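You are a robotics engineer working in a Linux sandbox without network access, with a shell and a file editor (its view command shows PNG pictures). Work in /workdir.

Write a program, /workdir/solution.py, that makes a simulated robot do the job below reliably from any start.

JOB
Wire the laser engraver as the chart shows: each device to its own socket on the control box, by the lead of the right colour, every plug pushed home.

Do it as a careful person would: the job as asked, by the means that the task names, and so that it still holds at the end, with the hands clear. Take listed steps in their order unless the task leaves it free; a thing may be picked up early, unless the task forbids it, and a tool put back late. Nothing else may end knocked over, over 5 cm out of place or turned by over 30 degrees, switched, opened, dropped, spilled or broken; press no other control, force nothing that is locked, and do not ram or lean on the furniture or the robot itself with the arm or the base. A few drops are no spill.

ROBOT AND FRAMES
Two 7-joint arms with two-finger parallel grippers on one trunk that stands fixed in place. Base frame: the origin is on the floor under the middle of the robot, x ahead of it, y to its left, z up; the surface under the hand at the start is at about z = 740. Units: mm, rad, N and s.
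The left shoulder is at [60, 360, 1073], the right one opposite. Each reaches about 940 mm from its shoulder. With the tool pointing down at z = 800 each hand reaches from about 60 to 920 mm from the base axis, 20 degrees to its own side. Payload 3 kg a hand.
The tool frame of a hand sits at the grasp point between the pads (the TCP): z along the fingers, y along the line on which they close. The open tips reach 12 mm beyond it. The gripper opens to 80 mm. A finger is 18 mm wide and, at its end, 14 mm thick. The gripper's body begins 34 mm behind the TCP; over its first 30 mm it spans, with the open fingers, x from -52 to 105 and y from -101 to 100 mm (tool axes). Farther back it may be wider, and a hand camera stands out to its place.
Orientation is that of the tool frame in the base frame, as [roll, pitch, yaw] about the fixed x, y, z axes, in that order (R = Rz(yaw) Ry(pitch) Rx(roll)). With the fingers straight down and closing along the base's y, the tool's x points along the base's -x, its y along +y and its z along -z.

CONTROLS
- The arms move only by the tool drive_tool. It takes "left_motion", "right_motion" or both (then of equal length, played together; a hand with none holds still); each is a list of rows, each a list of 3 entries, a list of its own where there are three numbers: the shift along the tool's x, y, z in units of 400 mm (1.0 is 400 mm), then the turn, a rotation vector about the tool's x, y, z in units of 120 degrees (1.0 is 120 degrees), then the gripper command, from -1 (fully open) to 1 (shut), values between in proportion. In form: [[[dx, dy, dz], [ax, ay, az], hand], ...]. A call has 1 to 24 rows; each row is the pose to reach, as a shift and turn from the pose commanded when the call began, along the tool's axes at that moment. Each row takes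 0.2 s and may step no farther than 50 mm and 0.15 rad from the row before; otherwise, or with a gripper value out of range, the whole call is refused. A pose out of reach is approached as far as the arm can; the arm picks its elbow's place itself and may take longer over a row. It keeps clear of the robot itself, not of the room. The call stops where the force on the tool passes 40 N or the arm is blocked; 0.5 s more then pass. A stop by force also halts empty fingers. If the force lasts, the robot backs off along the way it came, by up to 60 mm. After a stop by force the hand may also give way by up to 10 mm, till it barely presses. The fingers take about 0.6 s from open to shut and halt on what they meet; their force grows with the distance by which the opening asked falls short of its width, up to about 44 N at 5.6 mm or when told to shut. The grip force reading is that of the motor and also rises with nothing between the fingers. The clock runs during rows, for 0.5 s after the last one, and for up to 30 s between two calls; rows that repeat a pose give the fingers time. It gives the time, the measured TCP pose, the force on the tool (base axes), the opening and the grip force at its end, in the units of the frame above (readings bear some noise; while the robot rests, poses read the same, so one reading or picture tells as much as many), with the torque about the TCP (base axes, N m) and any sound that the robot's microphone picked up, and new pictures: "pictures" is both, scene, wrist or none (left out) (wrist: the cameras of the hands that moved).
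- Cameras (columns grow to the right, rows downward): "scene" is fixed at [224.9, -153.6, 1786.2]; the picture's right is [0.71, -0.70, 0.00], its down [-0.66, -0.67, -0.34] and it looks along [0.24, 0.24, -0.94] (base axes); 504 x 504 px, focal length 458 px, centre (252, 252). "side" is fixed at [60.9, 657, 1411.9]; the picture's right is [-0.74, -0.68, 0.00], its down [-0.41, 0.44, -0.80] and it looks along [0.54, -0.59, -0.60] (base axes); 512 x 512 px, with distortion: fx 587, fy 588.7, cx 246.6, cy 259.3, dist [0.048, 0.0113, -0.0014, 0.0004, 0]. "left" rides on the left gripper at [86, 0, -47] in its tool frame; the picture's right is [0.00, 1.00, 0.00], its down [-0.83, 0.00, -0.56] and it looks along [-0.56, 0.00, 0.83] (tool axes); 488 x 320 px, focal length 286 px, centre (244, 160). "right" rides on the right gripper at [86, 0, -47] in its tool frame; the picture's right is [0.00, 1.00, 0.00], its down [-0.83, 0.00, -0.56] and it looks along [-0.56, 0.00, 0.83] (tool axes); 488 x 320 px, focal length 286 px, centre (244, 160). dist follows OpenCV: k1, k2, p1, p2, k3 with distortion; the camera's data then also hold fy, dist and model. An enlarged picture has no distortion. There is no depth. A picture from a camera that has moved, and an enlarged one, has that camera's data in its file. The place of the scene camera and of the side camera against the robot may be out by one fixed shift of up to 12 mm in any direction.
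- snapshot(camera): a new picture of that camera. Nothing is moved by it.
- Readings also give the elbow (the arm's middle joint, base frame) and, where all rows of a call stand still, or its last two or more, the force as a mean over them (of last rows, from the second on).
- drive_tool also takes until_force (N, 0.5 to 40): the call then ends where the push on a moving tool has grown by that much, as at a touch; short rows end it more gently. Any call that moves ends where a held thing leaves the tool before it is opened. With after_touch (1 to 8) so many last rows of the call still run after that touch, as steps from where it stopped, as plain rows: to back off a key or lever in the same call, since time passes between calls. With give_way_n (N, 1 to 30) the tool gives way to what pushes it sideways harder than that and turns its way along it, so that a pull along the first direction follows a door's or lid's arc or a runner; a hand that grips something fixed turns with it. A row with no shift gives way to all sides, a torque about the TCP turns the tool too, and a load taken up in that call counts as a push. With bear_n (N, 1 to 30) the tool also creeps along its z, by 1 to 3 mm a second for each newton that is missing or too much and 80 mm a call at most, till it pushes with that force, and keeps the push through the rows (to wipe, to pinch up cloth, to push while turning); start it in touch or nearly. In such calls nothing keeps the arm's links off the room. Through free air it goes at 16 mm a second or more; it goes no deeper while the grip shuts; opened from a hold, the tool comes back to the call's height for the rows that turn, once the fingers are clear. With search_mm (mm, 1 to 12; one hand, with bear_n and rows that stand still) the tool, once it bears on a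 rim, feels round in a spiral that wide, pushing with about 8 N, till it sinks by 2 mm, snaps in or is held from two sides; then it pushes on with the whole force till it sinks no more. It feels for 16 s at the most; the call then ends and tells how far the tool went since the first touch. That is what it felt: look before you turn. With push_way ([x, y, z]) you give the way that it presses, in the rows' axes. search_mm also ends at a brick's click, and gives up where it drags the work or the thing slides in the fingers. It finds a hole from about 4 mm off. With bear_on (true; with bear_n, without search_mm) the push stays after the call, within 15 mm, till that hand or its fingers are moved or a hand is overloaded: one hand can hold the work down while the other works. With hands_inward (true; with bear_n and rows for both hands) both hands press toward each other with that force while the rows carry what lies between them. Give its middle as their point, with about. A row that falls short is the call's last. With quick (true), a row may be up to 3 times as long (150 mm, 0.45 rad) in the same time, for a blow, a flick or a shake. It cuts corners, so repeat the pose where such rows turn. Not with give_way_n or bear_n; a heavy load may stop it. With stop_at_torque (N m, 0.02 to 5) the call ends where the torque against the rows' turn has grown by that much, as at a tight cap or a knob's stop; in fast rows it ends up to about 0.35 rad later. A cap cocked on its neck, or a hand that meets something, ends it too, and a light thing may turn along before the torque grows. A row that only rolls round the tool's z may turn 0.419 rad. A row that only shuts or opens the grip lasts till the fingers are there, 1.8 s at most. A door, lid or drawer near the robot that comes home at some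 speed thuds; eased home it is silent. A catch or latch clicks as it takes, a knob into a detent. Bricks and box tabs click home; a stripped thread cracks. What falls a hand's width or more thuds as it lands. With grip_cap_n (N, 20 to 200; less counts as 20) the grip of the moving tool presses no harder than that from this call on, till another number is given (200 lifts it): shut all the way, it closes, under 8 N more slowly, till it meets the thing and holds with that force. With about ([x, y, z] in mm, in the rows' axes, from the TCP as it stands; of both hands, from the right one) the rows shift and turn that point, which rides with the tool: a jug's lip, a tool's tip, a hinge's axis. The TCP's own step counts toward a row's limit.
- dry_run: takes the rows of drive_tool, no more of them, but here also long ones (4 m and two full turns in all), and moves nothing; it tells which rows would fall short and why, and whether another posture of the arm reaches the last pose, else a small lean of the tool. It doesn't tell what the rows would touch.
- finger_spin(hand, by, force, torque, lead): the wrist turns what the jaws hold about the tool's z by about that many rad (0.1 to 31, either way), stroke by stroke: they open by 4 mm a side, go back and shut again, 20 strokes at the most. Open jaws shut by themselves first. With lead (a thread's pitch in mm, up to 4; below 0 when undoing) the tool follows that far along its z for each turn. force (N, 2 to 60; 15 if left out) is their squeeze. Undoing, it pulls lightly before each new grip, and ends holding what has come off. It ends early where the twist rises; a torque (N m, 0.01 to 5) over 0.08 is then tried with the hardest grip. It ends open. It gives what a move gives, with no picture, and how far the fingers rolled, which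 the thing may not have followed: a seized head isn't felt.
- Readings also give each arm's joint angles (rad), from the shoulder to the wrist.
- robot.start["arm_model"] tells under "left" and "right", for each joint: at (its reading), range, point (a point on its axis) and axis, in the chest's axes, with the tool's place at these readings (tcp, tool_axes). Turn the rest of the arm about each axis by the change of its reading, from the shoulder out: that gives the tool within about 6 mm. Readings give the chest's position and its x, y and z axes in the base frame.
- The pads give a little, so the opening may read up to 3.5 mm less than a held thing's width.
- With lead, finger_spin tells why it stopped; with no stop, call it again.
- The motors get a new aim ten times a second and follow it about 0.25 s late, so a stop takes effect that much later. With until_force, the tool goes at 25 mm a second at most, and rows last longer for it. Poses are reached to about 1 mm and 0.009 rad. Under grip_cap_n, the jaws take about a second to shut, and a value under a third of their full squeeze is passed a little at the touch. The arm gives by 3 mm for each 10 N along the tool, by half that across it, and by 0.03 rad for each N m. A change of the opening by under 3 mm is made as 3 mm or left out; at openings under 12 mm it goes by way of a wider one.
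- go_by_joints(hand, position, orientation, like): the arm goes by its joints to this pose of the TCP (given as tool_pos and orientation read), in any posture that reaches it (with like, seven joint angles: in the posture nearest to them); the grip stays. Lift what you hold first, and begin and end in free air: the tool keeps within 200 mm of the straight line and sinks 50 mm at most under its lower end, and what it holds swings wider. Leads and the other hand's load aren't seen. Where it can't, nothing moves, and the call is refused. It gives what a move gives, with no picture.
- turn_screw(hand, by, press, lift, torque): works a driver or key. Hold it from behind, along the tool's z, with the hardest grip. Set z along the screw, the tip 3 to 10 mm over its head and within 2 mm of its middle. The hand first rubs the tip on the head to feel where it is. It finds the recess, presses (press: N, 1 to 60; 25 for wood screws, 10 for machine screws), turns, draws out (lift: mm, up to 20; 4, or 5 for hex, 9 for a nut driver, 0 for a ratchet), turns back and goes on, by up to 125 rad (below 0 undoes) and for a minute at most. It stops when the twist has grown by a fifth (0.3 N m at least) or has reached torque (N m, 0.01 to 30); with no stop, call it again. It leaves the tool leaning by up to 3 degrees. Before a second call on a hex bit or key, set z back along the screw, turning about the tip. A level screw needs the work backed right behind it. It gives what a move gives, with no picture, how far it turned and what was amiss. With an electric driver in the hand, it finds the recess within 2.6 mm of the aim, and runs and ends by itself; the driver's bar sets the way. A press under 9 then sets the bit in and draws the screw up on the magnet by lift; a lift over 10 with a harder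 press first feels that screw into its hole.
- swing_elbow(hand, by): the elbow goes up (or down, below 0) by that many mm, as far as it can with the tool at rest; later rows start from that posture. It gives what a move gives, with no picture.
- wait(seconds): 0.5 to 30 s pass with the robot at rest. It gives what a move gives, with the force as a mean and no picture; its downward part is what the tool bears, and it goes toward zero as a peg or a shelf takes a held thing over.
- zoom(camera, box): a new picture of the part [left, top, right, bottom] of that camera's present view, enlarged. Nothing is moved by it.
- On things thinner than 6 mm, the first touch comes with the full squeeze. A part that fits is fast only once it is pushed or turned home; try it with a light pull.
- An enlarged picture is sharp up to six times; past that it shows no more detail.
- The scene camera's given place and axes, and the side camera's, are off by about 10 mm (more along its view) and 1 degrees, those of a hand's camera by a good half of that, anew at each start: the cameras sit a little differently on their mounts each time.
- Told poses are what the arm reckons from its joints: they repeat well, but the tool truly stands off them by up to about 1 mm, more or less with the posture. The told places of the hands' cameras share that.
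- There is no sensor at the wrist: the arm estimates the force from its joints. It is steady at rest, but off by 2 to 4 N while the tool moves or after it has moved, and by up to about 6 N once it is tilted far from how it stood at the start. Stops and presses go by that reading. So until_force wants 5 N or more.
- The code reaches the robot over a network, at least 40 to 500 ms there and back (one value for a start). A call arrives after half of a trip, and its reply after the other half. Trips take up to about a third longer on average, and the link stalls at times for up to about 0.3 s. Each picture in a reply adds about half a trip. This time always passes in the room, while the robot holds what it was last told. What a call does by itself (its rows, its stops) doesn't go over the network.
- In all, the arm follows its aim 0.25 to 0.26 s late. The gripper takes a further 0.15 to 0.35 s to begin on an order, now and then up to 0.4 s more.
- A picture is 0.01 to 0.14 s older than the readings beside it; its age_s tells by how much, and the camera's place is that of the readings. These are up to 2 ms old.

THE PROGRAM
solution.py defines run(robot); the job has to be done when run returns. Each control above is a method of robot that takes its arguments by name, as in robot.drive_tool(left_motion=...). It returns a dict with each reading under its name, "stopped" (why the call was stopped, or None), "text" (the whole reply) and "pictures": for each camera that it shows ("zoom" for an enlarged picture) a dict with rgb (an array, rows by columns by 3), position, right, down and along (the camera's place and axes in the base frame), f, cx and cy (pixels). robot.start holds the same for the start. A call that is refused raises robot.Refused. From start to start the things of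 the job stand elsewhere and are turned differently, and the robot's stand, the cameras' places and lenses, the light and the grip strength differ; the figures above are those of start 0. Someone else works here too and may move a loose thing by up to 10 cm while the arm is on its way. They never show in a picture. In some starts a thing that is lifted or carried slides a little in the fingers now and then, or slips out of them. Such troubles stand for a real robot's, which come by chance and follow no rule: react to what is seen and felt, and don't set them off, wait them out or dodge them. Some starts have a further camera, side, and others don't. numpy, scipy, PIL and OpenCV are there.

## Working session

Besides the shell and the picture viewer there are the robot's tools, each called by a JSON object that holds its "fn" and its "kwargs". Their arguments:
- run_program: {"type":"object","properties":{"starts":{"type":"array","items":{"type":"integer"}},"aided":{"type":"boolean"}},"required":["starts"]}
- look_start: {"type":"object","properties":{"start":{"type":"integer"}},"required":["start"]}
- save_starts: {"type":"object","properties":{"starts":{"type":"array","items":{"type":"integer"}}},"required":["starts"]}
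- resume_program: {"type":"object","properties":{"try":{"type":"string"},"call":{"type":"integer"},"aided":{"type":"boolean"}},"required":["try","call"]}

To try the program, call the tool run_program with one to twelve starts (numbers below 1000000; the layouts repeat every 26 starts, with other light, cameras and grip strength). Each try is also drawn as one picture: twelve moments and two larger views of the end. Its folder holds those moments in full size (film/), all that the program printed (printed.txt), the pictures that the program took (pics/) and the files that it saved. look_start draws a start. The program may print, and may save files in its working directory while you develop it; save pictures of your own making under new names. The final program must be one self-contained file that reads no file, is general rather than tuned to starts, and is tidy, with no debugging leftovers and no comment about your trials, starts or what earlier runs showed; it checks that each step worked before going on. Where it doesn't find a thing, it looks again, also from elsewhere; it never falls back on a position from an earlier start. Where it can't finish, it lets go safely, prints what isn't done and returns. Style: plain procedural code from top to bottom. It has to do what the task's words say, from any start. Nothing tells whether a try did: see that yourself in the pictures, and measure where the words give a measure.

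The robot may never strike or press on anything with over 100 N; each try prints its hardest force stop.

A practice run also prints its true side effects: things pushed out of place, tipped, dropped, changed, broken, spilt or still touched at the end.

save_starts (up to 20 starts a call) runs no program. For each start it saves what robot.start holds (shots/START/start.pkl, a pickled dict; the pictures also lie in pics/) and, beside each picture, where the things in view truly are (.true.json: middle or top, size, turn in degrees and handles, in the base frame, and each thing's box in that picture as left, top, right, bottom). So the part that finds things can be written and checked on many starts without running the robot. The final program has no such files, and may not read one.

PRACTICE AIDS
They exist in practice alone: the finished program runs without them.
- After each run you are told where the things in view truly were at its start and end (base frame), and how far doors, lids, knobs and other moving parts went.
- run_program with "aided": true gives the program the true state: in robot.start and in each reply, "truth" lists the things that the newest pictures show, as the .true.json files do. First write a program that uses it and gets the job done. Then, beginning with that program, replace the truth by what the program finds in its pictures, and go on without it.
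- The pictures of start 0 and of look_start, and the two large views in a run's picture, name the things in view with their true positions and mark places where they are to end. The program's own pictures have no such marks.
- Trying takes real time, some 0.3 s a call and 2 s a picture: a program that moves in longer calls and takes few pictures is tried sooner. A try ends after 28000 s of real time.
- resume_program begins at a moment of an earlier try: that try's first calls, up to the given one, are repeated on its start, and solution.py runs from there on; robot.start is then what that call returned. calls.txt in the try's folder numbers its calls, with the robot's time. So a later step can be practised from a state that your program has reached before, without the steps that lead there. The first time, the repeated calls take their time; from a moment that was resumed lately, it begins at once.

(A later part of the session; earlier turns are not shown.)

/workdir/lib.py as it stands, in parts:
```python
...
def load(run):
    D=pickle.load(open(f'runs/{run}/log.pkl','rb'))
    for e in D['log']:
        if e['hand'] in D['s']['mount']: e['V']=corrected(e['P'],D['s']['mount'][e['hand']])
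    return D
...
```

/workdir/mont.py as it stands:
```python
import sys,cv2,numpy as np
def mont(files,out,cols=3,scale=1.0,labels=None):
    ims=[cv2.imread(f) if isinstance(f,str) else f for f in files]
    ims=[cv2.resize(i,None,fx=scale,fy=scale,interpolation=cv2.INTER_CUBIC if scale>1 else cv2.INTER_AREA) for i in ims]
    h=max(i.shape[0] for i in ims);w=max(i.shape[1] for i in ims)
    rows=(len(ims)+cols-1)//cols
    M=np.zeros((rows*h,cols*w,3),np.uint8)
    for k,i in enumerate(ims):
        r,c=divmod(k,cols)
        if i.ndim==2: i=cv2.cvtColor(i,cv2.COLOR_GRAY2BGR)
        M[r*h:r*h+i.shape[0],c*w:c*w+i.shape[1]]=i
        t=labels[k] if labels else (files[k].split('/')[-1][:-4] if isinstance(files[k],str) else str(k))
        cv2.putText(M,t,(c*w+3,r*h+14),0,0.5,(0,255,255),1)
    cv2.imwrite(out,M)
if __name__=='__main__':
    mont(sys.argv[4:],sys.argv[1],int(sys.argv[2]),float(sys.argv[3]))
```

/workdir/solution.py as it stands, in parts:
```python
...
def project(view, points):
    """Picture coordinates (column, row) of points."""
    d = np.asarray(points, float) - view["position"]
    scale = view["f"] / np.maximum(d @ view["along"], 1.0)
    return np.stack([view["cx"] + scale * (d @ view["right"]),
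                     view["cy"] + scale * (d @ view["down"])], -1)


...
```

{"fn": "run_program", "kwargs": {"starts": [1012,1013,1014,1015,1016,1017,1018]}}

```text
start 1012: the program ran to its end; ended at 1229 s after 476 calls; force stops 0; side effects: none; picture: runs/051_start1012/film.png
truly, at the start (base frame, mm): blue lead middle [702.0, 302.0, 743.0]; blue plug middle [725.0, 206.0, 747.0], turned -101.0 degrees; blue plug middle [683.0, 205.0, 747.0], turned -93.0 degrees; green lead middle [487.0, 277.0, 743.0]; green plug middle [514.0, 152.0, 747.0], turned 175.0 degrees; green plug middle [472.0, 150.0, 747.0], turned -121.0 degrees; red lead middle [574.0, 250.0, 742.0]; red plug middle [655.0, 112.0, 747.0], turned -77.0 degrees; red plug middle [617.0, 95.0, 747.0], turned 170.0 degrees; yellow lead middle [507.0, -106.0, 742.0]; yellow plug middle [522.0, 69.0, 747.0], turned -50.0 degrees; yellow plug middle [480.0, 62.0, 747.0], turned -111.0 degrees; white lead middle [542.0, -145.0, 745.0]; white plug middle [600.0, -31.0, 747.0], turned -6.0 degrees; white plug middle [580.0, -14.0, 747.0], turned -118.0 degrees; orange lead middle [743.0, -134.0, 743.0]
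truly, at the end (base frame, mm): blue lead middle [658.0, 251.0, 761.0]; blue plug middle [751.0, 295.0, 780.0], turned -149.0 degrees; blue plug middle [751.0, 210.0, 780.0], turned -95.0 degrees; green lead middle [640.0, 286.0, 760.0]; green plug middle [751.0, 400.0, 780.0], turned -162.0 degrees; green plug middle [751.0, 170.0, 780.0], turned -111.0 degrees; red lead middle [629.0, 317.0, 755.0]; red plug middle [751.0, 505.0, 780.0], turned 120.0 degrees; red plug middle [751.0, 130.0, 780.0], turned -122.0 degrees; yellow lead middle [627.0, -128.0, 783.0]; yellow plug middle [751.0, -335.0, 830.0], turned -81.0 degrees; yellow plug middle [751.0, 90.0, 780.0], turned 93.0 degrees; white lead middle [643.0, -82.0, 774.0]; white plug middle [751.0, -205.0, 830.0], turned 53.0 degrees; white plug middle [751.0, 50.0, 780.0], turned -86.0 degrees; orange lead middle [658.0, -34.0, 761.0]
All twelve plugs are home.

start 1013: the program ran to its end; ended at 1134 s after 491 calls; force stops 1, the hardest at 41 N; side effects: none; picture: runs/051_start1013/film.png
truly, at the start (base frame, mm): blue lead middle [716.0, 324.0, 743.0]; blue plug middle [676.0, 234.0, 747.0], turned -132.0 degrees; blue plug middle [642.0, 259.0, 747.0], turned 0.0 degrees; green lead middle [536.0, 360.0, 743.0]; green plug middle [522.0, 233.0, 747.0], turned -147.0 degrees; green plug middle [482.0, 244.0, 747.0], turned -155.0 degrees; red lead middle [607.0, 252.0, 745.0]; red plug middle [635.0, 96.0, 747.0], turned 80.0 degrees; red plug middle [593.0, 94.0, 747.0], turned -76.0 degrees; yellow lead middle [533.0, -79.0, 742.0]; yellow plug middle [555.0, 95.0, 747.0], turned 117.0 degrees; yellow plug middle [516.0, 81.0, 747.0], turned -107.0 degrees; white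 lead middle [586.0, -193.0, 742.0]; white plug middle [620.0, -65.0, 747.0], turned -129.0 degrees; white plug middle [578.0, -61.0, 747.0], turned -104.0 degrees; orange lead middle [679.0, -134.0, 743.0]
truly, at the end (base frame, mm): blue lead middle [662.0, 274.0, 774.0]; blue plug middle [751.0, 295.0, 780.0], turned 168.0 degrees; blue plug middle [751.0, 210.0, 780.0], turned -131.0 degrees; green lead middle [640.0, 286.0, 759.0]; green plug middle [751.0, 400.0, 780.0], turned 134.0 degrees; green plug middle [751.0, 170.0, 780.0], turned -139.0 degrees; red lead middle [677.0, 306.0, 758.0]; red plug middle [751.0, 505.0, 780.0], turned 104.0 degrees; red plug middle [751.0, 130.0, 780.0], turned 47.0 degrees; yellow lead middle [630.0, -124.0, 783.0]; yellow plug middle [751.0, -335.0, 830.0], turned -46.0 degrees; yellow plug middle [751.0, 90.0, 780.0], turned 93.0 degrees; white lead middle [643.0, -82.0, 773.0]; white plug middle [751.0, -205.0, 830.0], turned -74.0 degrees; white plug middle [751.0, 50.0, 780.0], turned -41.0 degrees; orange lead middle [658.0, -35.0, 761.0]
All twelve plugs are home.

start 1014: the program ran to its end; ended at 1098 s after 458 calls; force stops 0; side effects: none; picture: runs/051_start1014/film.png
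truly, at the start (base frame, mm): blue lead middle [513.0, 109.0, 743.0]; blue plug middle [552.0, 19.0, 747.0], turned -91.0 degrees; blue plug middle [511.0, 11.0, 747.0], turned -83.0 degrees; green lead middle [304.0, 216.0, 742.0]; green plug middle [352.0, 97.0, 747.0], turned -147.0 degrees; green plug middle [310.0, 88.0, 747.0], turned -166.0 degrees; red lead middle [380.0, 190.0, 742.0]; red plug middle [427.0, 36.0, 747.0], turned -93.0 degrees; red plug middle [386.0, 29.0, 747.0], turned -133.0 degrees; yellow lead middle [388.0, -283.0, 742.0]; yellow plug middle [367.0, -111.0, 747.0], turned -115.0 degrees; yellow plug middle [326.0, -121.0, 747.0], turned -107.0 degrees; white lead middle [440.0, -218.0, 742.0]; white plug middle [448.0, -85.0, 747.0], turned -118.0 degrees; white plug middle [406.0, -89.0, 747.0], turned -92.0 degrees; orange lead middle [528.0, -277.0, 743.0]
truly, at the end (base frame, mm): blue lead middle [508.0, 151.0, 761.0]; blue plug middle [601.0, 195.0, 780.0], turned -114.0 degrees; blue plug middle [601.0, 110.0, 780.0], turned -98.0 degrees; green lead middle [489.0, 185.0, 763.0]; green plug middle [601.0, 300.0, 780.0], turned -101.0 degrees; green plug middle [601.0, 70.0, 780.0], turned -104.0 degrees; red lead middle [482.0, 221.0, 767.0]; red plug middle [601.0, 405.0, 780.0], turned 161.0 degrees; red plug middle [601.0, 30.0, 780.0], turned 72.0 degrees; yellow lead middle [476.0, -227.0, 783.0]; yellow plug middle [601.0, -435.0, 830.0], turned 83.0 degrees; yellow plug middle [601.0, -10.0, 780.0], turned 94.0 degrees; white lead middle [491.0, -185.0, 779.0]; white plug middle [601.0, -305.0, 830.0], turned -46.0 degrees; white plug middle [601.0, -50.0, 780.0], turned -90.0 degrees; orange lead middle [508.0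, -134.0, 761.0]
All twelve plugs are home.

start 1015: the program ran to its end; ended at 1332 s after 553 calls; force stops 2, the hardest at 40 N; side effects: none; picture: runs/051_start1015/film.png
truly, at the start (base frame, mm): blue lead middle [624.0, 313.0, 743.0]; blue plug middle [680.0, 233.0, 747.0], turned -68.0 degrees; blue plug middle [642.0, 216.0, 747.0], turned 117.0 degrees; green lead middle [471.0, 318.0, 743.0]; green plug middle [513.0, 197.0, 747.0], turned -117.0 degrees; green plug middle [471.0, 191.0, 747.0], turned -117.0 degrees; red lead middle [664.0, 288.0, 744.0]; red plug middle [688.0, 132.0, 747.0], turned -87.0 degrees; red plug middle [646.0, 133.0, 747.0], turned -91.0 degrees; yellow lead middle [494.0, -74.0, 742.0]; yellow plug middle [512.0, 97.0, 747.0], turned -127.0 degrees; yellow plug middle [470.0, 97.0, 747.0], turned -120.0 degrees; white lead middle [634.0, -1.0, 747.0]; white plug middle [599.0, 125.0, 747.0], turned 137.0 degrees; white plug middle [561.0, 109.0, 747.0], turned -67.0 degrees; orange lead middle [604.0, -72.0, 743.0]
truly, at the end (base frame, mm): blue lead middle [658.0, 250.0, 760.0]; blue plug middle [751.0, 295.0, 780.0], turned -95.0 degrees; blue plug middle [751.0, 210.0, 780.0], turned -167.0 degrees; green lead middle [640.0, 286.0, 760.0]; green plug middle [751.0, 400.0, 780.0], turned 92.0 degrees; green plug middle [751.0, 170.0, 780.0], turned -94.0 degrees; red lead middle [626.0, 316.0, 753.0]; red plug middle [751.0, 505.0, 780.0], turned 141.0 degrees; red plug middle [751.0, 130.0, 780.0], turned -115.0 degrees; yellow lead middle [627.0, -127.0, 782.0]; yellow plug middle [751.0, -335.0, 830.0], turned 5.0 degrees; yellow plug middle [751.0, 90.0, 780.0], turned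 93.0 degrees; white lead middle [666.0, -74.0, 783.0]; white plug middle [751.0, -205.0, 830.0], turned -35.0 degrees; white plug middle [751.0, 50.0, 780.0], turned -90.0 degrees; orange lead middle [666.0, -54.0, 795.0]
All twelve plugs are home.

start 1016: the program ran to its end; ended at 1065 s after 438 calls; force stops 0; side effects: none; picture: runs/051_start1016/film.png
truly, at the start (base frame, mm): blue lead middle [658.0, 284.0, 743.0]; blue plug middle [628.0, 191.0, 747.0], turned -132.0 degrees; blue plug middle [591.0, 212.0, 747.0], turned -124.0 degrees; green lead middle [500.0, 194.0, 743.0]; green plug middle [459.0, 72.0, 747.0], turned -147.0 degrees; green plug middle [422.0, 92.0, 747.0], turned -153.0 degrees; red lead middle [560.0, 292.0, 743.0]; red plug middle [554.0, 129.0, 747.0], turned 105.0 degrees; red plug middle [517.0, 148.0, 747.0], turned -85.0 degrees; yellow lead middle [491.0, -222.0, 743.0]; yellow plug middle [459.0, -53.0, 747.0], turned -72.0 degrees; yellow plug middle [419.0, -65.0, 747.0], turned -129.0 degrees; white lead middle [509.0, -68.0, 743.0]; white plug middle [580.0, 44.0, 747.0], turned -30.0 degrees; white plug middle [541.0, 61.0, 747.0], turned -22.0 degrees; orange lead middle [677.0, -219.0, 743.0]
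truly, at the end (base frame, mm): blue lead middle [608.0, 201.0, 761.0]; blue plug middle [701.0, 245.0, 780.0], turned -155.0 degrees; blue plug middle [701.0, 160.0, 780.0], turned -111.0 degrees; green lead middle [594.0, 242.0, 771.0]; green plug middle [701.0, 350.0, 780.0], turned 158.0 degrees; green plug middle [701.0, 120.0, 780.0], turned 5.0 degrees; red lead middle [592.0, 268.0, 773.0]; red plug middle [701.0, 455.0, 780.0], turned -142.0 degrees; red plug middle [701.0, 80.0, 780.0], turned 62.0 degrees; yellow lead middle [595.0, -169.0, 776.0]; yellow plug middle [701.0, -385.0, 830.0], turned 86.0 degrees; yellow plug middle [701.0, 40.0, 780.0], turned 87.0 degrees; white lead middle [593.0, -140.0, 773.0]; white plug middle [701.0, -255.0, 830.0], turned -37.0 degrees; white plug middle [701.0, 0.0, 780.0], turned -90.0 degrees; orange lead middle [608.0, -84.0, 761.0]
All twelve plugs are home.

start 1017: the program ran to its end; ended at 1271 s after 473 calls; force stops 1, the hardest at 40 N; side effects: none; picture: runs/051_start1017/film.png
truly, at the start (base frame, mm): blue lead middle [722.0, 185.0, 743.0]; blue plug middle [697.0, 91.0, 747.0], turned -129.0 degrees; blue plug middle [659.0, 110.0, 747.0], turned -122.0 degrees; green lead middle [538.0, 289.0, 743.0]; green plug middle [509.0, 164.0, 747.0], turned -2.0 degrees; green plug middle [470.0, 180.0, 747.0], turned 78.0 degrees; red lead middle [530.0, 207.0, 745.0]; red plug middle [587.0, 61.0, 747.0], turned -103.0 degrees; red plug middle [546.0, 51.0, 747.0], turned -115.0 degrees; yellow lead middle [477.0, -104.0, 742.0]; yellow plug middle [499.0, 68.0, 747.0], turned -128.0 degrees; yellow plug middle [457.0, 68.0, 747.0], turned -121.0 degrees; white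 lead middle [641.0, -214.0, 742.0]; white plug middle [658.0, -82.0, 747.0], turned -122.0 degrees; white plug middle [616.0, -83.0, 747.0], turned -96.0 degrees; orange lead middle [748.0, -165.0, 743.0]
truly, at the end (base frame, mm): blue lead middle [658.0, 200.0, 761.0]; blue plug middle [751.0, 245.0, 780.0], turned -151.0 degrees; blue plug middle [751.0, 160.0, 780.0], turned 107.0 degrees; green lead middle [647.0, 244.0, 773.0]; green plug middle [751.0, 350.0, 780.0], turned 118.0 degrees; green plug middle [751.0, 120.0, 780.0], turned 76.0 degrees; red lead middle [627.0, 264.0, 754.0]; red plug middle [751.0, 455.0, 780.0], turned 159.0 degrees; red plug middle [751.0, 80.0, 780.0], turned 109.0 degrees; yellow lead middle [626.0, -178.0, 774.0]; yellow plug middle [751.0, -385.0, 830.0], turned 6.0 degrees; yellow plug middle [751.0, 40.0, 780.0], turned -90.0 degrees; white lead middle [643.0, -133.0, 774.0]; white plug middle [751.0, -255.0, 830.0], turned 13.0 degrees; white plug middle [751.0, 0.0, 780.0], turned 0.0 degrees; orange lead middle [658.0, -83.0, 761.0]
All twelve plugs are home.

start 1018: the program ran to its end; ended at 1220 s after 472 calls; force stops 0; side effects: none; picture: runs/051_start1018/film.png
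truly, at the start (base frame, mm): blue lead middle [556.0, 210.0, 743.0]; blue plug middle [589.0, 117.0, 747.0], turned -94.0 degrees; blue plug middle [548.0, 112.0, 747.0], turned -87.0 degrees; green lead middle [359.0, 258.0, 742.0]; green plug middle [421.0, 146.0, 747.0], turned -144.0 degrees; green plug middle [382.0, 132.0, 747.0], turned -154.0 degrees; red lead middle [490.0, 369.0, 742.0]; red plug middle [516.0, 211.0, 747.0], turned -101.0 degrees; red plug middle [473.0, 210.0, 747.0], turned -139.0 degrees; yellow lead middle [348.0, -217.0, 741.0]; yellow plug middle [411.0, -56.0, 747.0], turned -20.0 degrees; yellow plug middle [370.0, -46.0, 747.0], turned -9.0 degrees; white lead middle [428.0, -112.0, 742.0]; white plug middle [487.0, 5.0, 747.0], turned 123.0 degrees; white plug middle [448.0, 21.0, 747.0], turned 88.0 degrees; orange lead middle [574.0, -58.0, 743.0]
truly, at the end (base frame, mm): blue lead middle [558.0, 251.0, 761.0]; blue plug middle [651.0, 295.0, 780.0], turned 3.0 degrees; blue plug middle [651.0, 210.0, 780.0], turned 160.0 degrees; green lead middle [539.0, 285.0, 762.0]; green plug middle [651.0, 400.0, 780.0], turned 106.0 degrees; green plug middle [651.0, 170.0, 780.0], turned 141.0 degrees; red lead middle [532.0, 321.0, 768.0]; red plug middle [651.0, 505.0, 780.0], turned 109.0 degrees; red plug middle [651.0, 130.0, 780.0], turned -47.0 degrees; yellow lead middle [528.0, -125.0, 769.0]; yellow plug middle [651.0, -335.0, 830.0], turned -37.0 degrees; yellow plug middle [651.0, 90.0, 780.0], turned -80.0 degrees; white lead middle [543.0, -85.0, 774.0]; white plug middle [651.0, -205.0, 830.0], turned 13.0 degrees; white plug middle [651.0, 50.0, 780.0], turned -68.0 degrees; orange lead middle [558.0, -34.0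, 761.0]
All twelve plugs are home.
```

```bash
cd /workdir && cp solution.py final_050.py && ls runs/050_start1001 runs/050_start1001/film; ls runs/050_start1001/pics | tail -8; tail -5 runs/050_start1001/calls.txt | cut -c1-200; cat runs/050_start1001/pics/$(ls runs/050_start1001/pics | grep json | tail -1) | head -c 600
```

```text
runs/050_start1001:
calls.txt
film
film.png
pics
printed.txt
solution.py

runs/050_start1001/film:
00_0s.png
01_49s.png
02_87s.png
03_143s.png
04_206s.png
05_335s.png
06_464s.png
07_677s.png
08_800s.png
09_987s.png
10_1155s.png
11_1404s.png
495_right.json
495_right.png
513_right.json
513_right.png
515_right.json
515_right.png
518_right.json
518_right.png
570 1393.7 s drive_tool
571 1395.6 s drive_tool
572 1398.2 s drive_tool
573 1401.5 s drive_tool
574 1403.7 s drive_tool
{"position": [514.5, -287.3, 946.1], "right": [-0.9387, -0.3446, -0.0067], "down": [-0.2883, 0.7739, 0.564], "along": [-0.1892, 0.5314, -0.8257], "f": 286.5, "cx": 244.0, "cy": 160.0, "age_s": 0.031}
```

{"fn": "run_program", "kwargs": {"starts": [1019,1020,1021,1022,1023,1024,1025]}}

```text
start 1019: the program ran to its end; ended at 1106 s after 459 calls; force stops 0; side effects: none; picture: runs/052_start1019/film.png
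truly, at the start (base frame, mm): blue lead middle [594.0, 119.0, 743.0]; blue plug middle [647.0, 37.0, 747.0], turned -30.0 degrees; blue plug middle [608.0, 22.0, 747.0], turned -68.0 degrees; green lead middle [485.0, 129.0, 743.0]; green plug middle [457.0, 5.0, 747.0], turned -156.0 degrees; green plug middle [418.0, 20.0, 747.0], turned -164.0 degrees; red lead middle [574.0, 111.0, 743.0]; red plug middle [594.0, -48.0, 747.0], turned -179.0 degrees; red plug middle [552.0, -49.0, 747.0], turned 171.0 degrees; yellow lead middle [490.0, -372.0, 742.0]; yellow plug middle [473.0, -200.0, 747.0], turned -108.0 degrees; yellow plug middle [432.0, -209.0, 747.0], turned -122.0 degrees; white lead middle [541.0, -309.0, 742.0]; white plug middle [556.0, -177.0, 747.0], turned -95.0 degrees; white plug middle [514.0, -178.0, 747.0], turned 66.0 degrees; orange lead middle [678.0, -256.0, 743.0]
truly, at the end (base frame, mm): blue lead middle [613.0, 125.0, 767.0]; blue plug middle [701.0, 145.0, 780.0], turned -134.0 degrees; blue plug middle [701.0, 60.0, 780.0], turned -116.0 degrees; green lead middle [590.0, 135.0, 758.0]; green plug middle [701.0, 250.0, 780.0], turned 93.0 degrees; green plug middle [701.0, 20.0, 780.0], turned 144.0 degrees; red lead middle [621.0, 155.0, 757.0]; red plug middle [701.0, 355.0, 780.0], turned -132.0 degrees; red plug middle [700.0, -21.0, 781.0], turned -156.0 degrees; yellow lead middle [576.0, -276.0, 782.0]; yellow plug middle [701.0, -485.0, 830.0], turned 56.0 degrees; yellow plug middle [701.0, -60.0, 780.0], turned 122.0 degrees; white lead middle [591.0, -236.0, 779.0]; white plug middle [701.0, -355.0, 830.0], turned 12.0 degrees; white plug middle [701.0, -100.0, 780.0], turned -90.0 degrees; orange lead middle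 [608.0, -184.0, 761.0]
All twelve plugs are home.

start 1020: the program ran to its end; ended at 1085 s after 437 calls; force stops 0; side effects: none; picture: runs/052_start1020/film.png
truly, at the start (base frame, mm): blue lead middle [632.0, 200.0, 743.0]; blue plug middle [622.0, 100.0, 747.0], turned 80.0 degrees; blue plug middle [584.0, 117.0, 747.0], turned -152.0 degrees; green lead middle [369.0, 253.0, 745.0]; green plug middle [407.0, 133.0, 747.0], turned -79.0 degrees; green plug middle [365.0, 124.0, 747.0], turned -81.0 degrees; red lead middle [376.0, 225.0, 742.0]; red plug middle [493.0, 115.0, 747.0], turned -145.0 degrees; red plug middle [460.0, 89.0, 747.0], turned 158.0 degrees; yellow lead middle [483.0, -284.0, 742.0]; yellow plug middle [420.0, -123.0, 747.0], turned -128.0 degrees; yellow plug middle [383.0, -143.0, 747.0], turned 56.0 degrees; white lead middle [429.0, -141.0, 747.0]; white plug middle [489.0, -26.0, 747.0], turned -109.0 degrees; white plug middle [450.0, -12.0, 747.0], turned 36.0 degrees; orange lead middle [550.0, -204.0, 743.0]
truly, at the end (base frame, mm): blue lead middle [558.0, 196.0, 761.0]; blue plug middle [651.0, 245.0, 780.0], turned 113.0 degrees; blue plug middle [651.0, 160.0, 780.0], turned -141.0 degrees; green lead middle [540.0, 236.0, 760.0]; green plug middle [651.0, 350.0, 780.0], turned -161.0 degrees; green plug middle [651.0, 120.0, 780.0], turned -95.0 degrees; red lead middle [529.0, 267.0, 755.0]; red plug middle [651.0, 455.0, 780.0], turned 157.0 degrees; red plug middle [651.0, 80.0, 780.0], turned -105.0 degrees; yellow lead middle [527.0, -177.0, 783.0]; yellow plug middle [651.0, -385.0, 830.0], turned -27.0 degrees; yellow plug middle [651.0, 40.0, 780.0], turned 109.0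 degrees; white lead middle [541.0, -133.0, 774.0]; white plug middle [651.0, -255.0, 830.0], turned 39.0 degrees; white plug middle [651.0, 0.0, 780.0], turned 23.0 degrees; orange lead middle [558.0, -84.0, 761.0]
All twelve plugs are home.

start 1021: the program ran to its end; ended at 1198 s after 442 calls; force stops 0; side effects: none; picture: runs/052_start1021/film.png
truly, at the start (base frame, mm): blue lead middle [700.0, 221.0, 743.0]; blue plug middle [671.0, 127.0, 747.0], turned -132.0 degrees; blue plug middle [635.0, 148.0, 747.0], turned -124.0 degrees; green lead middle [552.0, 295.0, 745.0]; green plug middle [524.0, 178.0, 747.0], turned -118.0 degrees; green plug middle [466.0, 189.0, 747.0], turned -27.0 degrees; red lead middle [563.0, 187.0, 743.0]; red plug middle [611.0, 32.0, 747.0], turned 24.0 degrees; red plug middle [568.0, 27.0, 747.0], turned 23.0 degrees; yellow lead middle [448.0, -199.0, 742.0]; yellow plug middle [501.0, -34.0, 747.0], turned -19.0 degrees; yellow plug middle [459.0, -27.0, 747.0], turned -5.0 degrees; white lead middle [596.0, -230.0, 742.0]; white plug middle [604.0, -97.0, 747.0], turned -118.0 degrees; white plug middle [562.0, -101.0, 747.0], turned -92.0 degrees; orange lead middle [667.0, -149.0, 743.0]
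truly, at the end (base frame, mm): blue lead middle [658.0, 152.0, 761.0]; blue plug middle [751.0, 195.0, 780.0], turned -103.0 degrees; blue plug middle [751.0, 110.0, 780.0], turned -101.0 degrees; green lead middle [643.0, 189.0, 771.0]; green plug middle [751.0, 300.0, 780.0], turned -142.0 degrees; green plug middle [751.0, 70.0, 781.0], turned 159.0 degrees; red lead middle [637.0, 220.0, 756.0]; red plug middle [751.0, 405.0, 780.0], turned -110.0 degrees; red plug middle [751.0, 30.0, 780.0], turned -91.0 degrees; yellow lead middle [628.0, -225.0, 769.0]; yellow plug middle [751.0, -435.0, 830.0], turned 62.0 degrees; yellow plug middle [751.0, -10.0, 780.0], turned -65.0 degrees; white lead middle [643.0, -183.0, 774.0]; white plug middle [751.0, -305.0, 830.0], turned 30.0 degrees; white plug middle [750.0, -50.0, 781.0], turned -160.0 degrees; orange lead middle [658.0, -134.0, 761.0]
All twelve plugs are home.

start 1022: the program ran to its end; ended at 1208 s after 483 calls; force stops 0; side effects: none; picture: runs/052_start1022/film.png
truly, at the start (base frame, mm): blue lead middle [601.0, 258.0, 743.0]; blue plug middle [671.0, 189.0, 747.0], turned -77.0 degrees; blue plug middle [635.0, 166.0, 747.0], turned -55.0 degrees; green lead middle [490.0, 301.0, 744.0]; green plug middle [458.0, 177.0, 747.0], turned -40.0 degrees; green plug middle [419.0, 194.0, 747.0], turned 129.0 degrees; red lead middle [519.0, 348.0, 743.0]; red plug middle [540.0, 190.0, 747.0], turned 89.0 degrees; red plug middle [509.0, 191.0, 747.0], turned -98.0 degrees; yellow lead middle [463.0, -69.0, 742.0]; yellow plug middle [469.0, 103.0, 747.0], turned -123.0 degrees; yellow plug middle [427.0, 100.0, 747.0], turned -116.0 degrees; white lead middle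 [567.0, -75.0, 742.0]; white plug middle [550.0, 57.0, 747.0], turned -107.0 degrees; white plug middle [510.0, 46.0, 747.0], turned -81.0 degrees; orange lead middle [687.0, -176.0, 743.0]
truly, at the end (base frame, mm): blue lead middle [608.0, 251.0, 759.0]; blue plug middle [701.0, 295.0, 780.0], turned 160.0 degrees; blue plug middle [701.0, 210.0, 780.0], turned 161.0 degrees; green lead middle [603.0, 284.0, 765.0]; green plug middle [701.0, 400.0, 780.0], turned 95.0 degrees; green plug middle [701.0, 170.0, 780.0], turned 135.0 degrees; red lead middle [596.0, 322.0, 770.0]; red plug middle [701.0, 505.0, 780.0], turned 115.0 degrees; red plug middle [701.0, 130.0, 780.0], turned -9.0 degrees; yellow lead middle [576.0, -127.0, 774.0]; yellow plug middle [701.0, -335.0, 830.0], turned 26.0 degrees; yellow plug middle [701.0, 90.0, 780.0], turned -91.0 degrees; white lead middle [596.0, -87.0, 785.0]; white plug middle [701.0, -205.0, 830.0], turned -42.0 degrees; white plug middle [701.0, 50.0, 780.0], turned 90.0 degrees; orange lead middle [608.0, -34.0, 761.0]
All twelve plugs are home.

start 1023: the program ran to its end; ended at 1167 s after 488 calls; force stops 1, the hardest at 40 N; side effects: none; picture: runs/052_start1023/film.png
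truly, at the start (base frame, mm): blue lead middle [558.0, 138.0, 743.0]; blue plug middle [628.0, 69.0, 747.0], turned -72.0 degrees; blue plug middle [593.0, 46.0, 747.0], turned -63.0 degrees; green lead middle [430.0, 127.0, 743.0]; green plug middle [456.0, 1.0, 747.0], turned -124.0 degrees; green plug middle [414.0, 0.0, 747.0], turned -124.0 degrees; red lead middle [587.0, 121.0, 743.0]; red plug middle [660.0, -18.0, 747.0], turned -70.0 degrees; red plug middle [621.0, -33.0, 747.0], turned -70.0 degrees; yellow lead middle [467.0, -180.0, 742.0]; yellow plug middle [551.0, -33.0, 747.0], turned 59.0 degrees; yellow plug middle [514.0, -13.0, 747.0], turned 70.0 degrees; white lead middle [504.0, -265.0, 742.0]; white plug middle [544.0, -137.0, 747.0], turned -132.0 degrees; white plug middle [502.0, -132.0, 747.0], turned -155.0 degrees; orange lead middle [707.0, -262.0, 743.0]
truly, at the end (base frame, mm): blue lead middle [608.0, 105.0, 761.0]; blue plug middle [701.0, 145.0, 780.0], turned -149.0 degrees; blue plug middle [701.0, 60.0, 780.0], turned -101.0 degrees; green lead middle [590.0, 136.0, 759.0]; green plug middle [701.0, 250.0, 780.0], turned -97.0 degrees; green plug middle [701.0, 20.0, 780.0], turned -105.0 degrees; red lead middle [577.0, 168.0, 752.0]; red plug middle [701.0, 355.0, 780.0], turned -128.0 degrees; red plug middle [700.0, -21.0, 780.0], turned -122.0 degrees; yellow lead middle [579.0, -273.0, 770.0]; yellow plug middle [701.0, -485.0, 830.0], turned 43.0 degrees; yellow plug middle [701.0, -60.0, 780.0], turned -72.0 degrees; white lead middle [592.0, -232.0, 773.0]; white plug middle [701.0, -355.0, 830.0], turned -9.0 degrees; white plug middle [701.0, -100.0, 780.0], turned -24.0 degrees; orange lead middle [608.0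, -184.0, 760.0]
All twelve plugs are home.

start 1024: the program ran to its end; ended at 1424 s after 552 calls; force stops 0; side effects: none; picture: runs/052_start1024/film.png
truly, at the start (base frame, mm): blue lead middle [731.0, 199.0, 743.0]; blue plug middle [726.0, 100.0, 747.0], turned 96.0 degrees; blue plug middle [686.0, 113.0, 747.0], turned -171.0 degrees; green lead middle [467.0, 314.0, 743.0]; green plug middle [504.0, 191.0, 747.0], turned -119.0 degrees; green plug middle [462.0, 186.0, 747.0], turned -119.0 degrees; red lead middle [651.0, 199.0, 742.0]; red plug middle [609.0, 44.0, 747.0], turned -126.0 degrees; red plug middle [570.0, 61.0, 747.0], turned -164.0 degrees; yellow lead middle [527.0, -160.0, 742.0]; yellow plug middle [515.0, 12.0, 747.0], turned -133.0 degrees; yellow plug middle [474.0, 4.0, 747.0], turned -131.0 degrees; white lead middle [597.0, -196.0, 743.0]; white plug middle [590.0, -63.0, 747.0], turned 3.0 degrees; white plug middle [549.0, -72.0, 747.0], turned 11.0 degrees; orange lead middle [648.0, -203.0, 744.0]
truly, at the end (base frame, mm): blue lead middle [658.0, 200.0, 761.0]; blue plug middle [751.0, 245.0, 780.0], turned -179.0 degrees; blue plug middle [751.0, 160.0, 780.0], turned -180.0 degrees; green lead middle [640.0, 235.0, 760.0]; green plug middle [751.0, 350.0, 780.0], turned 99.0 degrees; green plug middle [751.0, 120.0, 780.0], turned -110.0 degrees; red lead middle [661.0, 269.0, 760.0]; red plug middle [751.0, 455.0, 780.0], turned -115.0 degrees; red plug middle [751.0, 80.0, 780.0], turned 90.0 degrees; yellow lead middle [628.0, -175.0, 768.0]; yellow plug middle [751.0, -385.0, 830.0], turned 43.0 degrees; yellow plug middle [751.0, 40.0, 780.0], turned -62.0 degrees; white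 lead middle [642.0, -130.0, 774.0]; white plug middle [751.0, -255.0, 830.0], turned -4.0 degrees; white plug middle [751.0, 0.0, 780.0], turned -89.0 degrees; orange lead middle [659.0, -84.0, 759.0]
All twelve plugs are home.

start 1025: the program ran to its end; ended at 1175 s after 504 calls; force stops 0; side effects: none; picture: runs/052_start1025/film.png
truly, at the start (base frame, mm): blue lead middle [608.0, 405.0, 744.0]; blue plug middle [671.0, 327.0, 747.0], turned 59.0 degrees; blue plug middle [634.0, 314.0, 748.0], turned -61.0 degrees; green lead middle [442.0, 374.0, 743.0]; green plug middle [453.0, 247.0, 747.0], turned -131.0 degrees; green plug middle [411.0, 250.0, 747.0], turned -131.0 degrees; red lead middle [575.0, 308.0, 743.0]; red plug middle [626.0, 158.0, 747.0], turned -12.0 degrees; red plug middle [587.0, 145.0, 747.0], turned -55.0 degrees; yellow lead middle [459.0, -177.0, 743.0]; yellow plug middle [474.0, -10.0, 747.0], turned 102.0 degrees; yellow plug middle [395.0, -6.0, 748.0], turned -73.0 degrees; white lead middle [454.0, -42.0, 744.0]; white plug middle [529.0, 58.0, 747.0], turned -73.0 degrees; white plug middle [480.0, 98.0, 747.0], turned -39.0 degrees; orange lead middle [576.0, -99.0, 743.0]
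truly, at the end (base frame, mm): blue lead middle [614.0, 325.0, 766.0]; blue plug middle [701.0, 345.0, 780.0], turned 101.0 degrees; blue plug middle [701.0, 260.0, 780.0], turned 90.0 degrees; green lead middle [590.0, 336.0, 758.0]; green plug middle [701.0, 450.0, 780.0], turned 117.0 degrees; green plug middle [701.0, 220.0, 780.0], turned -99.0 degrees; red lead middle [620.0, 356.0, 756.0]; red plug middle [701.0, 555.0, 780.0], turned 103.0 degrees; red plug middle [701.0, 180.0, 780.0], turned -1.0 degrees; yellow lead middle [628.0, -75.0, 789.0]; yellow plug middle [701.0, -285.0, 830.0], turned 65.0 degrees; yellow plug middle [701.0, 140.0, 780.0], turned -90.0 degrees; white lead middle [604.0, -25.0, 774.0]; white plug middle [701.0, -155.0, 830.0], turned -34.0 degrees; white plug middle [701.0, 100.0, 780.0], turned -76.0 degrees; orange lead middle [608.0, 13.0, 760.0]
All twelve plugs are home.
```

```bash
cd /workdir && cat > t_final.py <<'EOF'
import glob,json,cv2,numpy as np
from mont import mont
from solution import project
ims=[];lab=[]
for d in sorted(glob.glob('runs/05[012]_start1*'),key=lambda d:d[-4:]):
    J=[(f,json.load(open(f))) for f in sorted(glob.glob(d+'/pics/*_right.json'))]
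    S=[(f,j) for f,j in J if abs(j['position'][2]-1030)<6 and abs(j['right'][0])<0.05 and j['along'][2]<-0.95]
    first=np.array(S[0][1]['position'])
    f,j=[(f,j) for f,j in S if np.linalg.norm(j['position']-first)<8][-1]
    v={k:np.array(x) for k,x in j.items()}
    c=project(v,first*[1,1,0]+[130,-70,780]).astype(int)
    im=cv2.imread(f[:-4]+'png')[c[1]-42:c[1]+34,c[0]-95:c[0]+105]
    ims.append(cv2.resize(im,(480,182),interpolation=cv2.INTER_CUBIC)); lab.append(d[-4:])
mont(ims,'v/a.png',4,1.0,lab)
EOF
python3 t_final.py; cmp solution.py final_050.py && echo same
```

```text
same
```

View /workdir/v/a.png

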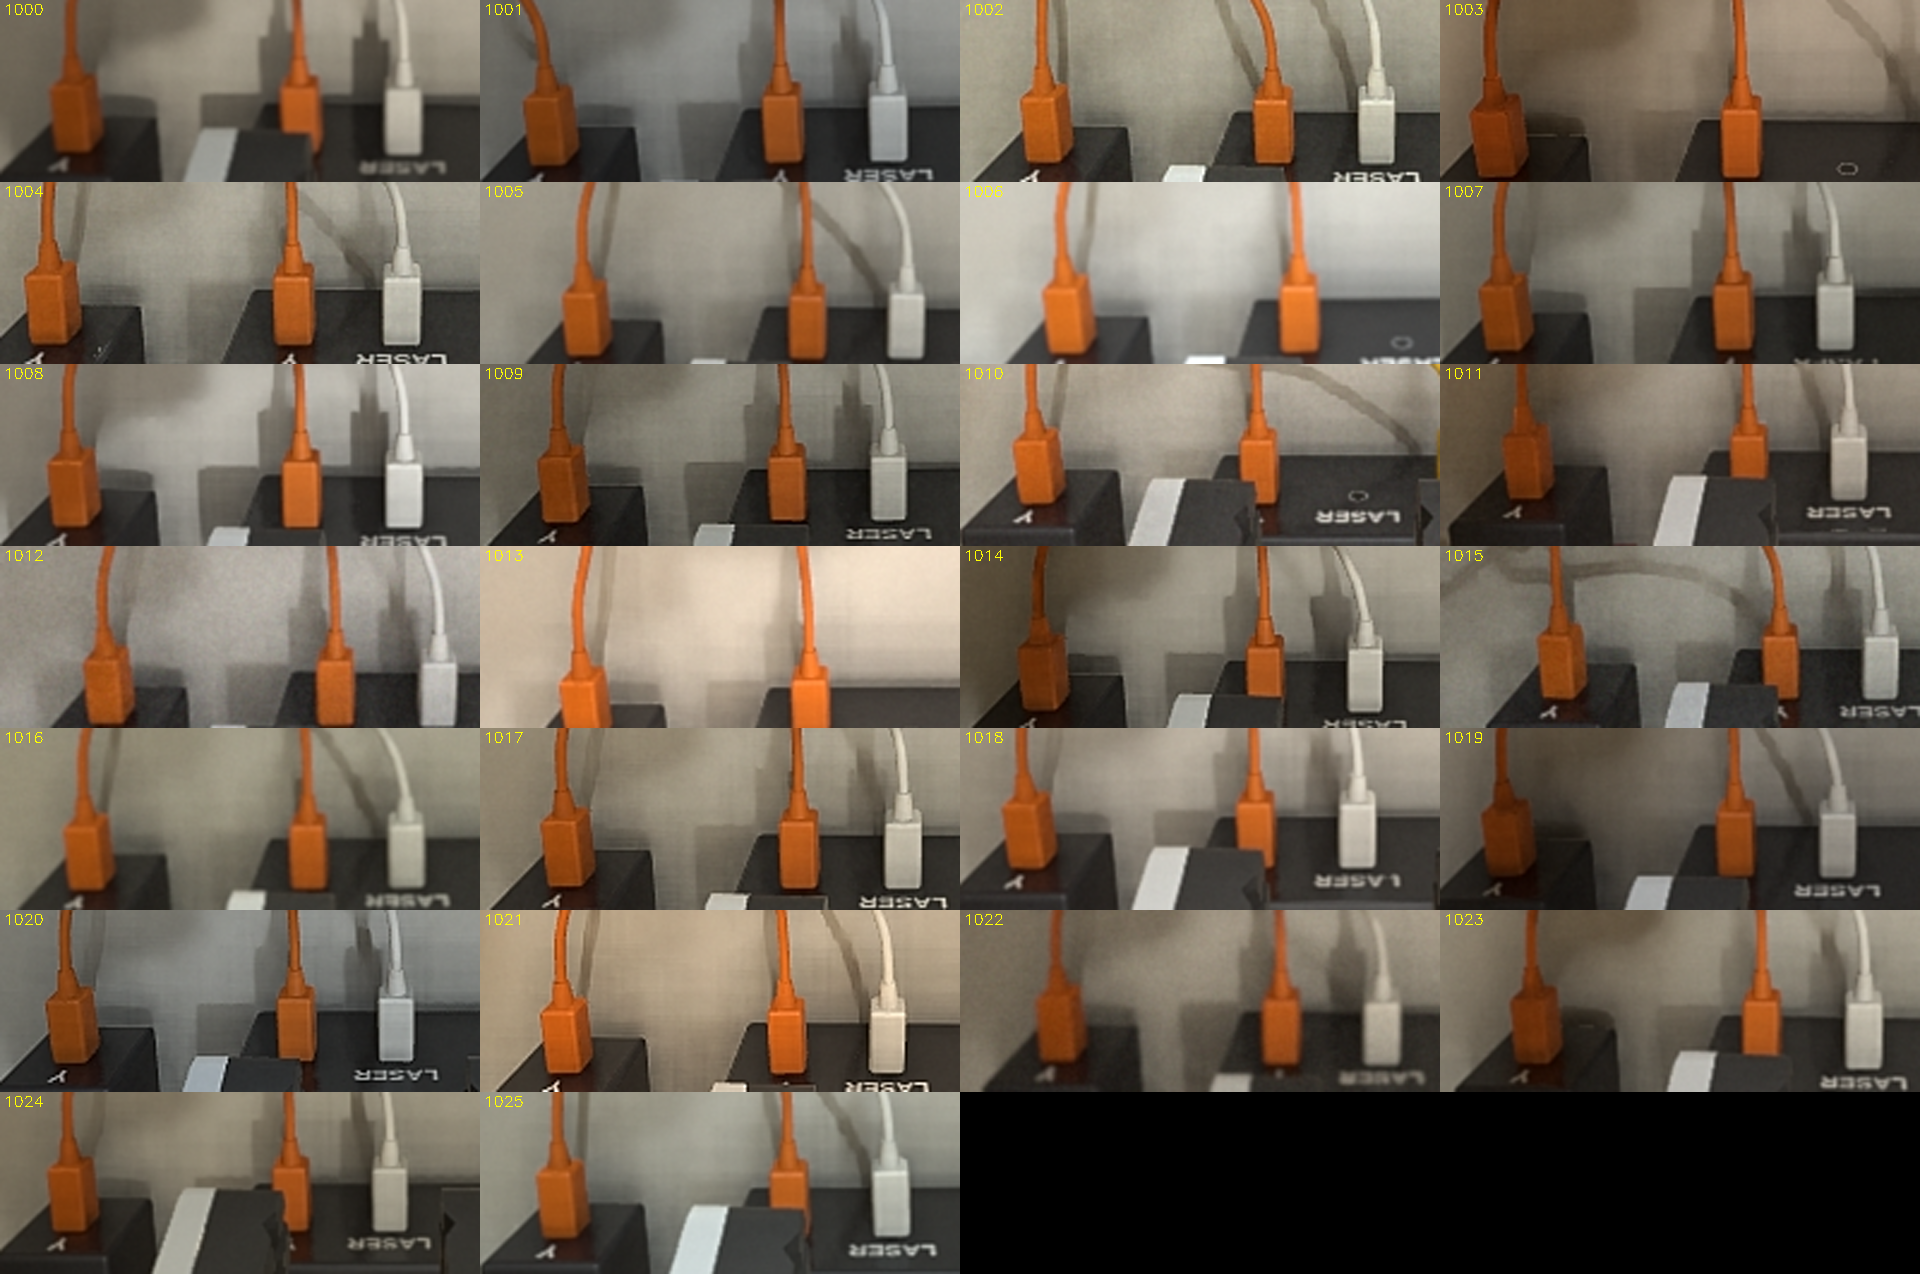

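View /workdir/runs/051_start1015/film.png

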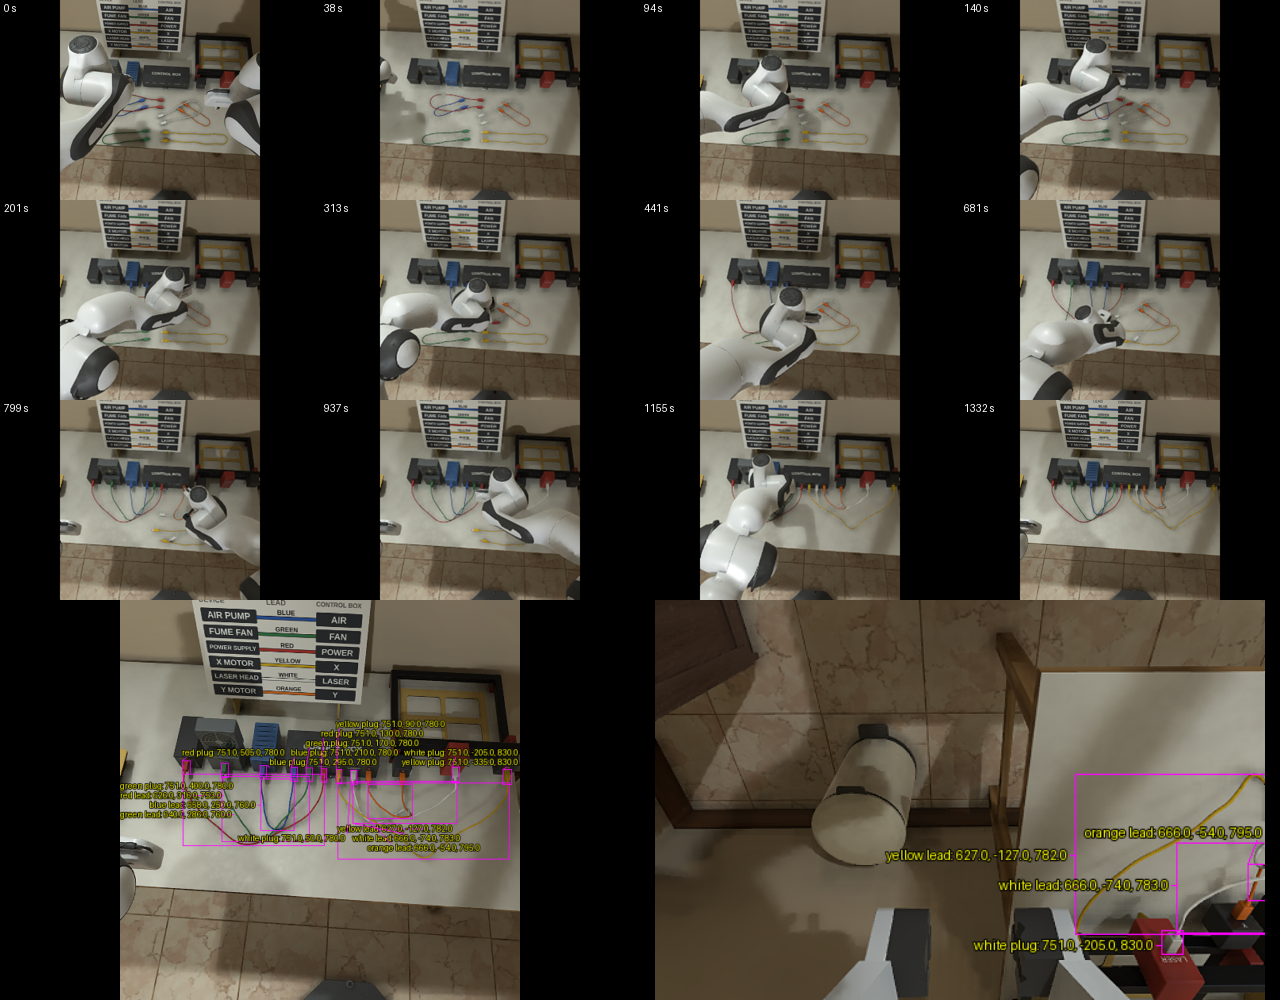

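```bash
cd /workdir && cmp solution.py final_050.py && echo "identical to tested build" && wc -l solution.py && python3 -c "import ast;ast.parse(open('solution.py').read());print('parses')" && grep -nE "open\(|imwrite|imread|pickle|np\.load|np\.save|truth|DEBUG" solution.py; grep -nE "^(import|from) " solution.py
```

```text
identical to tested build
1053 solution.py
parses
7:from itertools import product
8:from types import SimpleNamespace
10:import cv2
11:import numpy as np
12:from scipy import ndimage
13:from scipy.optimize import least_squares
14:from scipy.spatial import KDTree
15:from scipy.spatial.transform import Rotation
```

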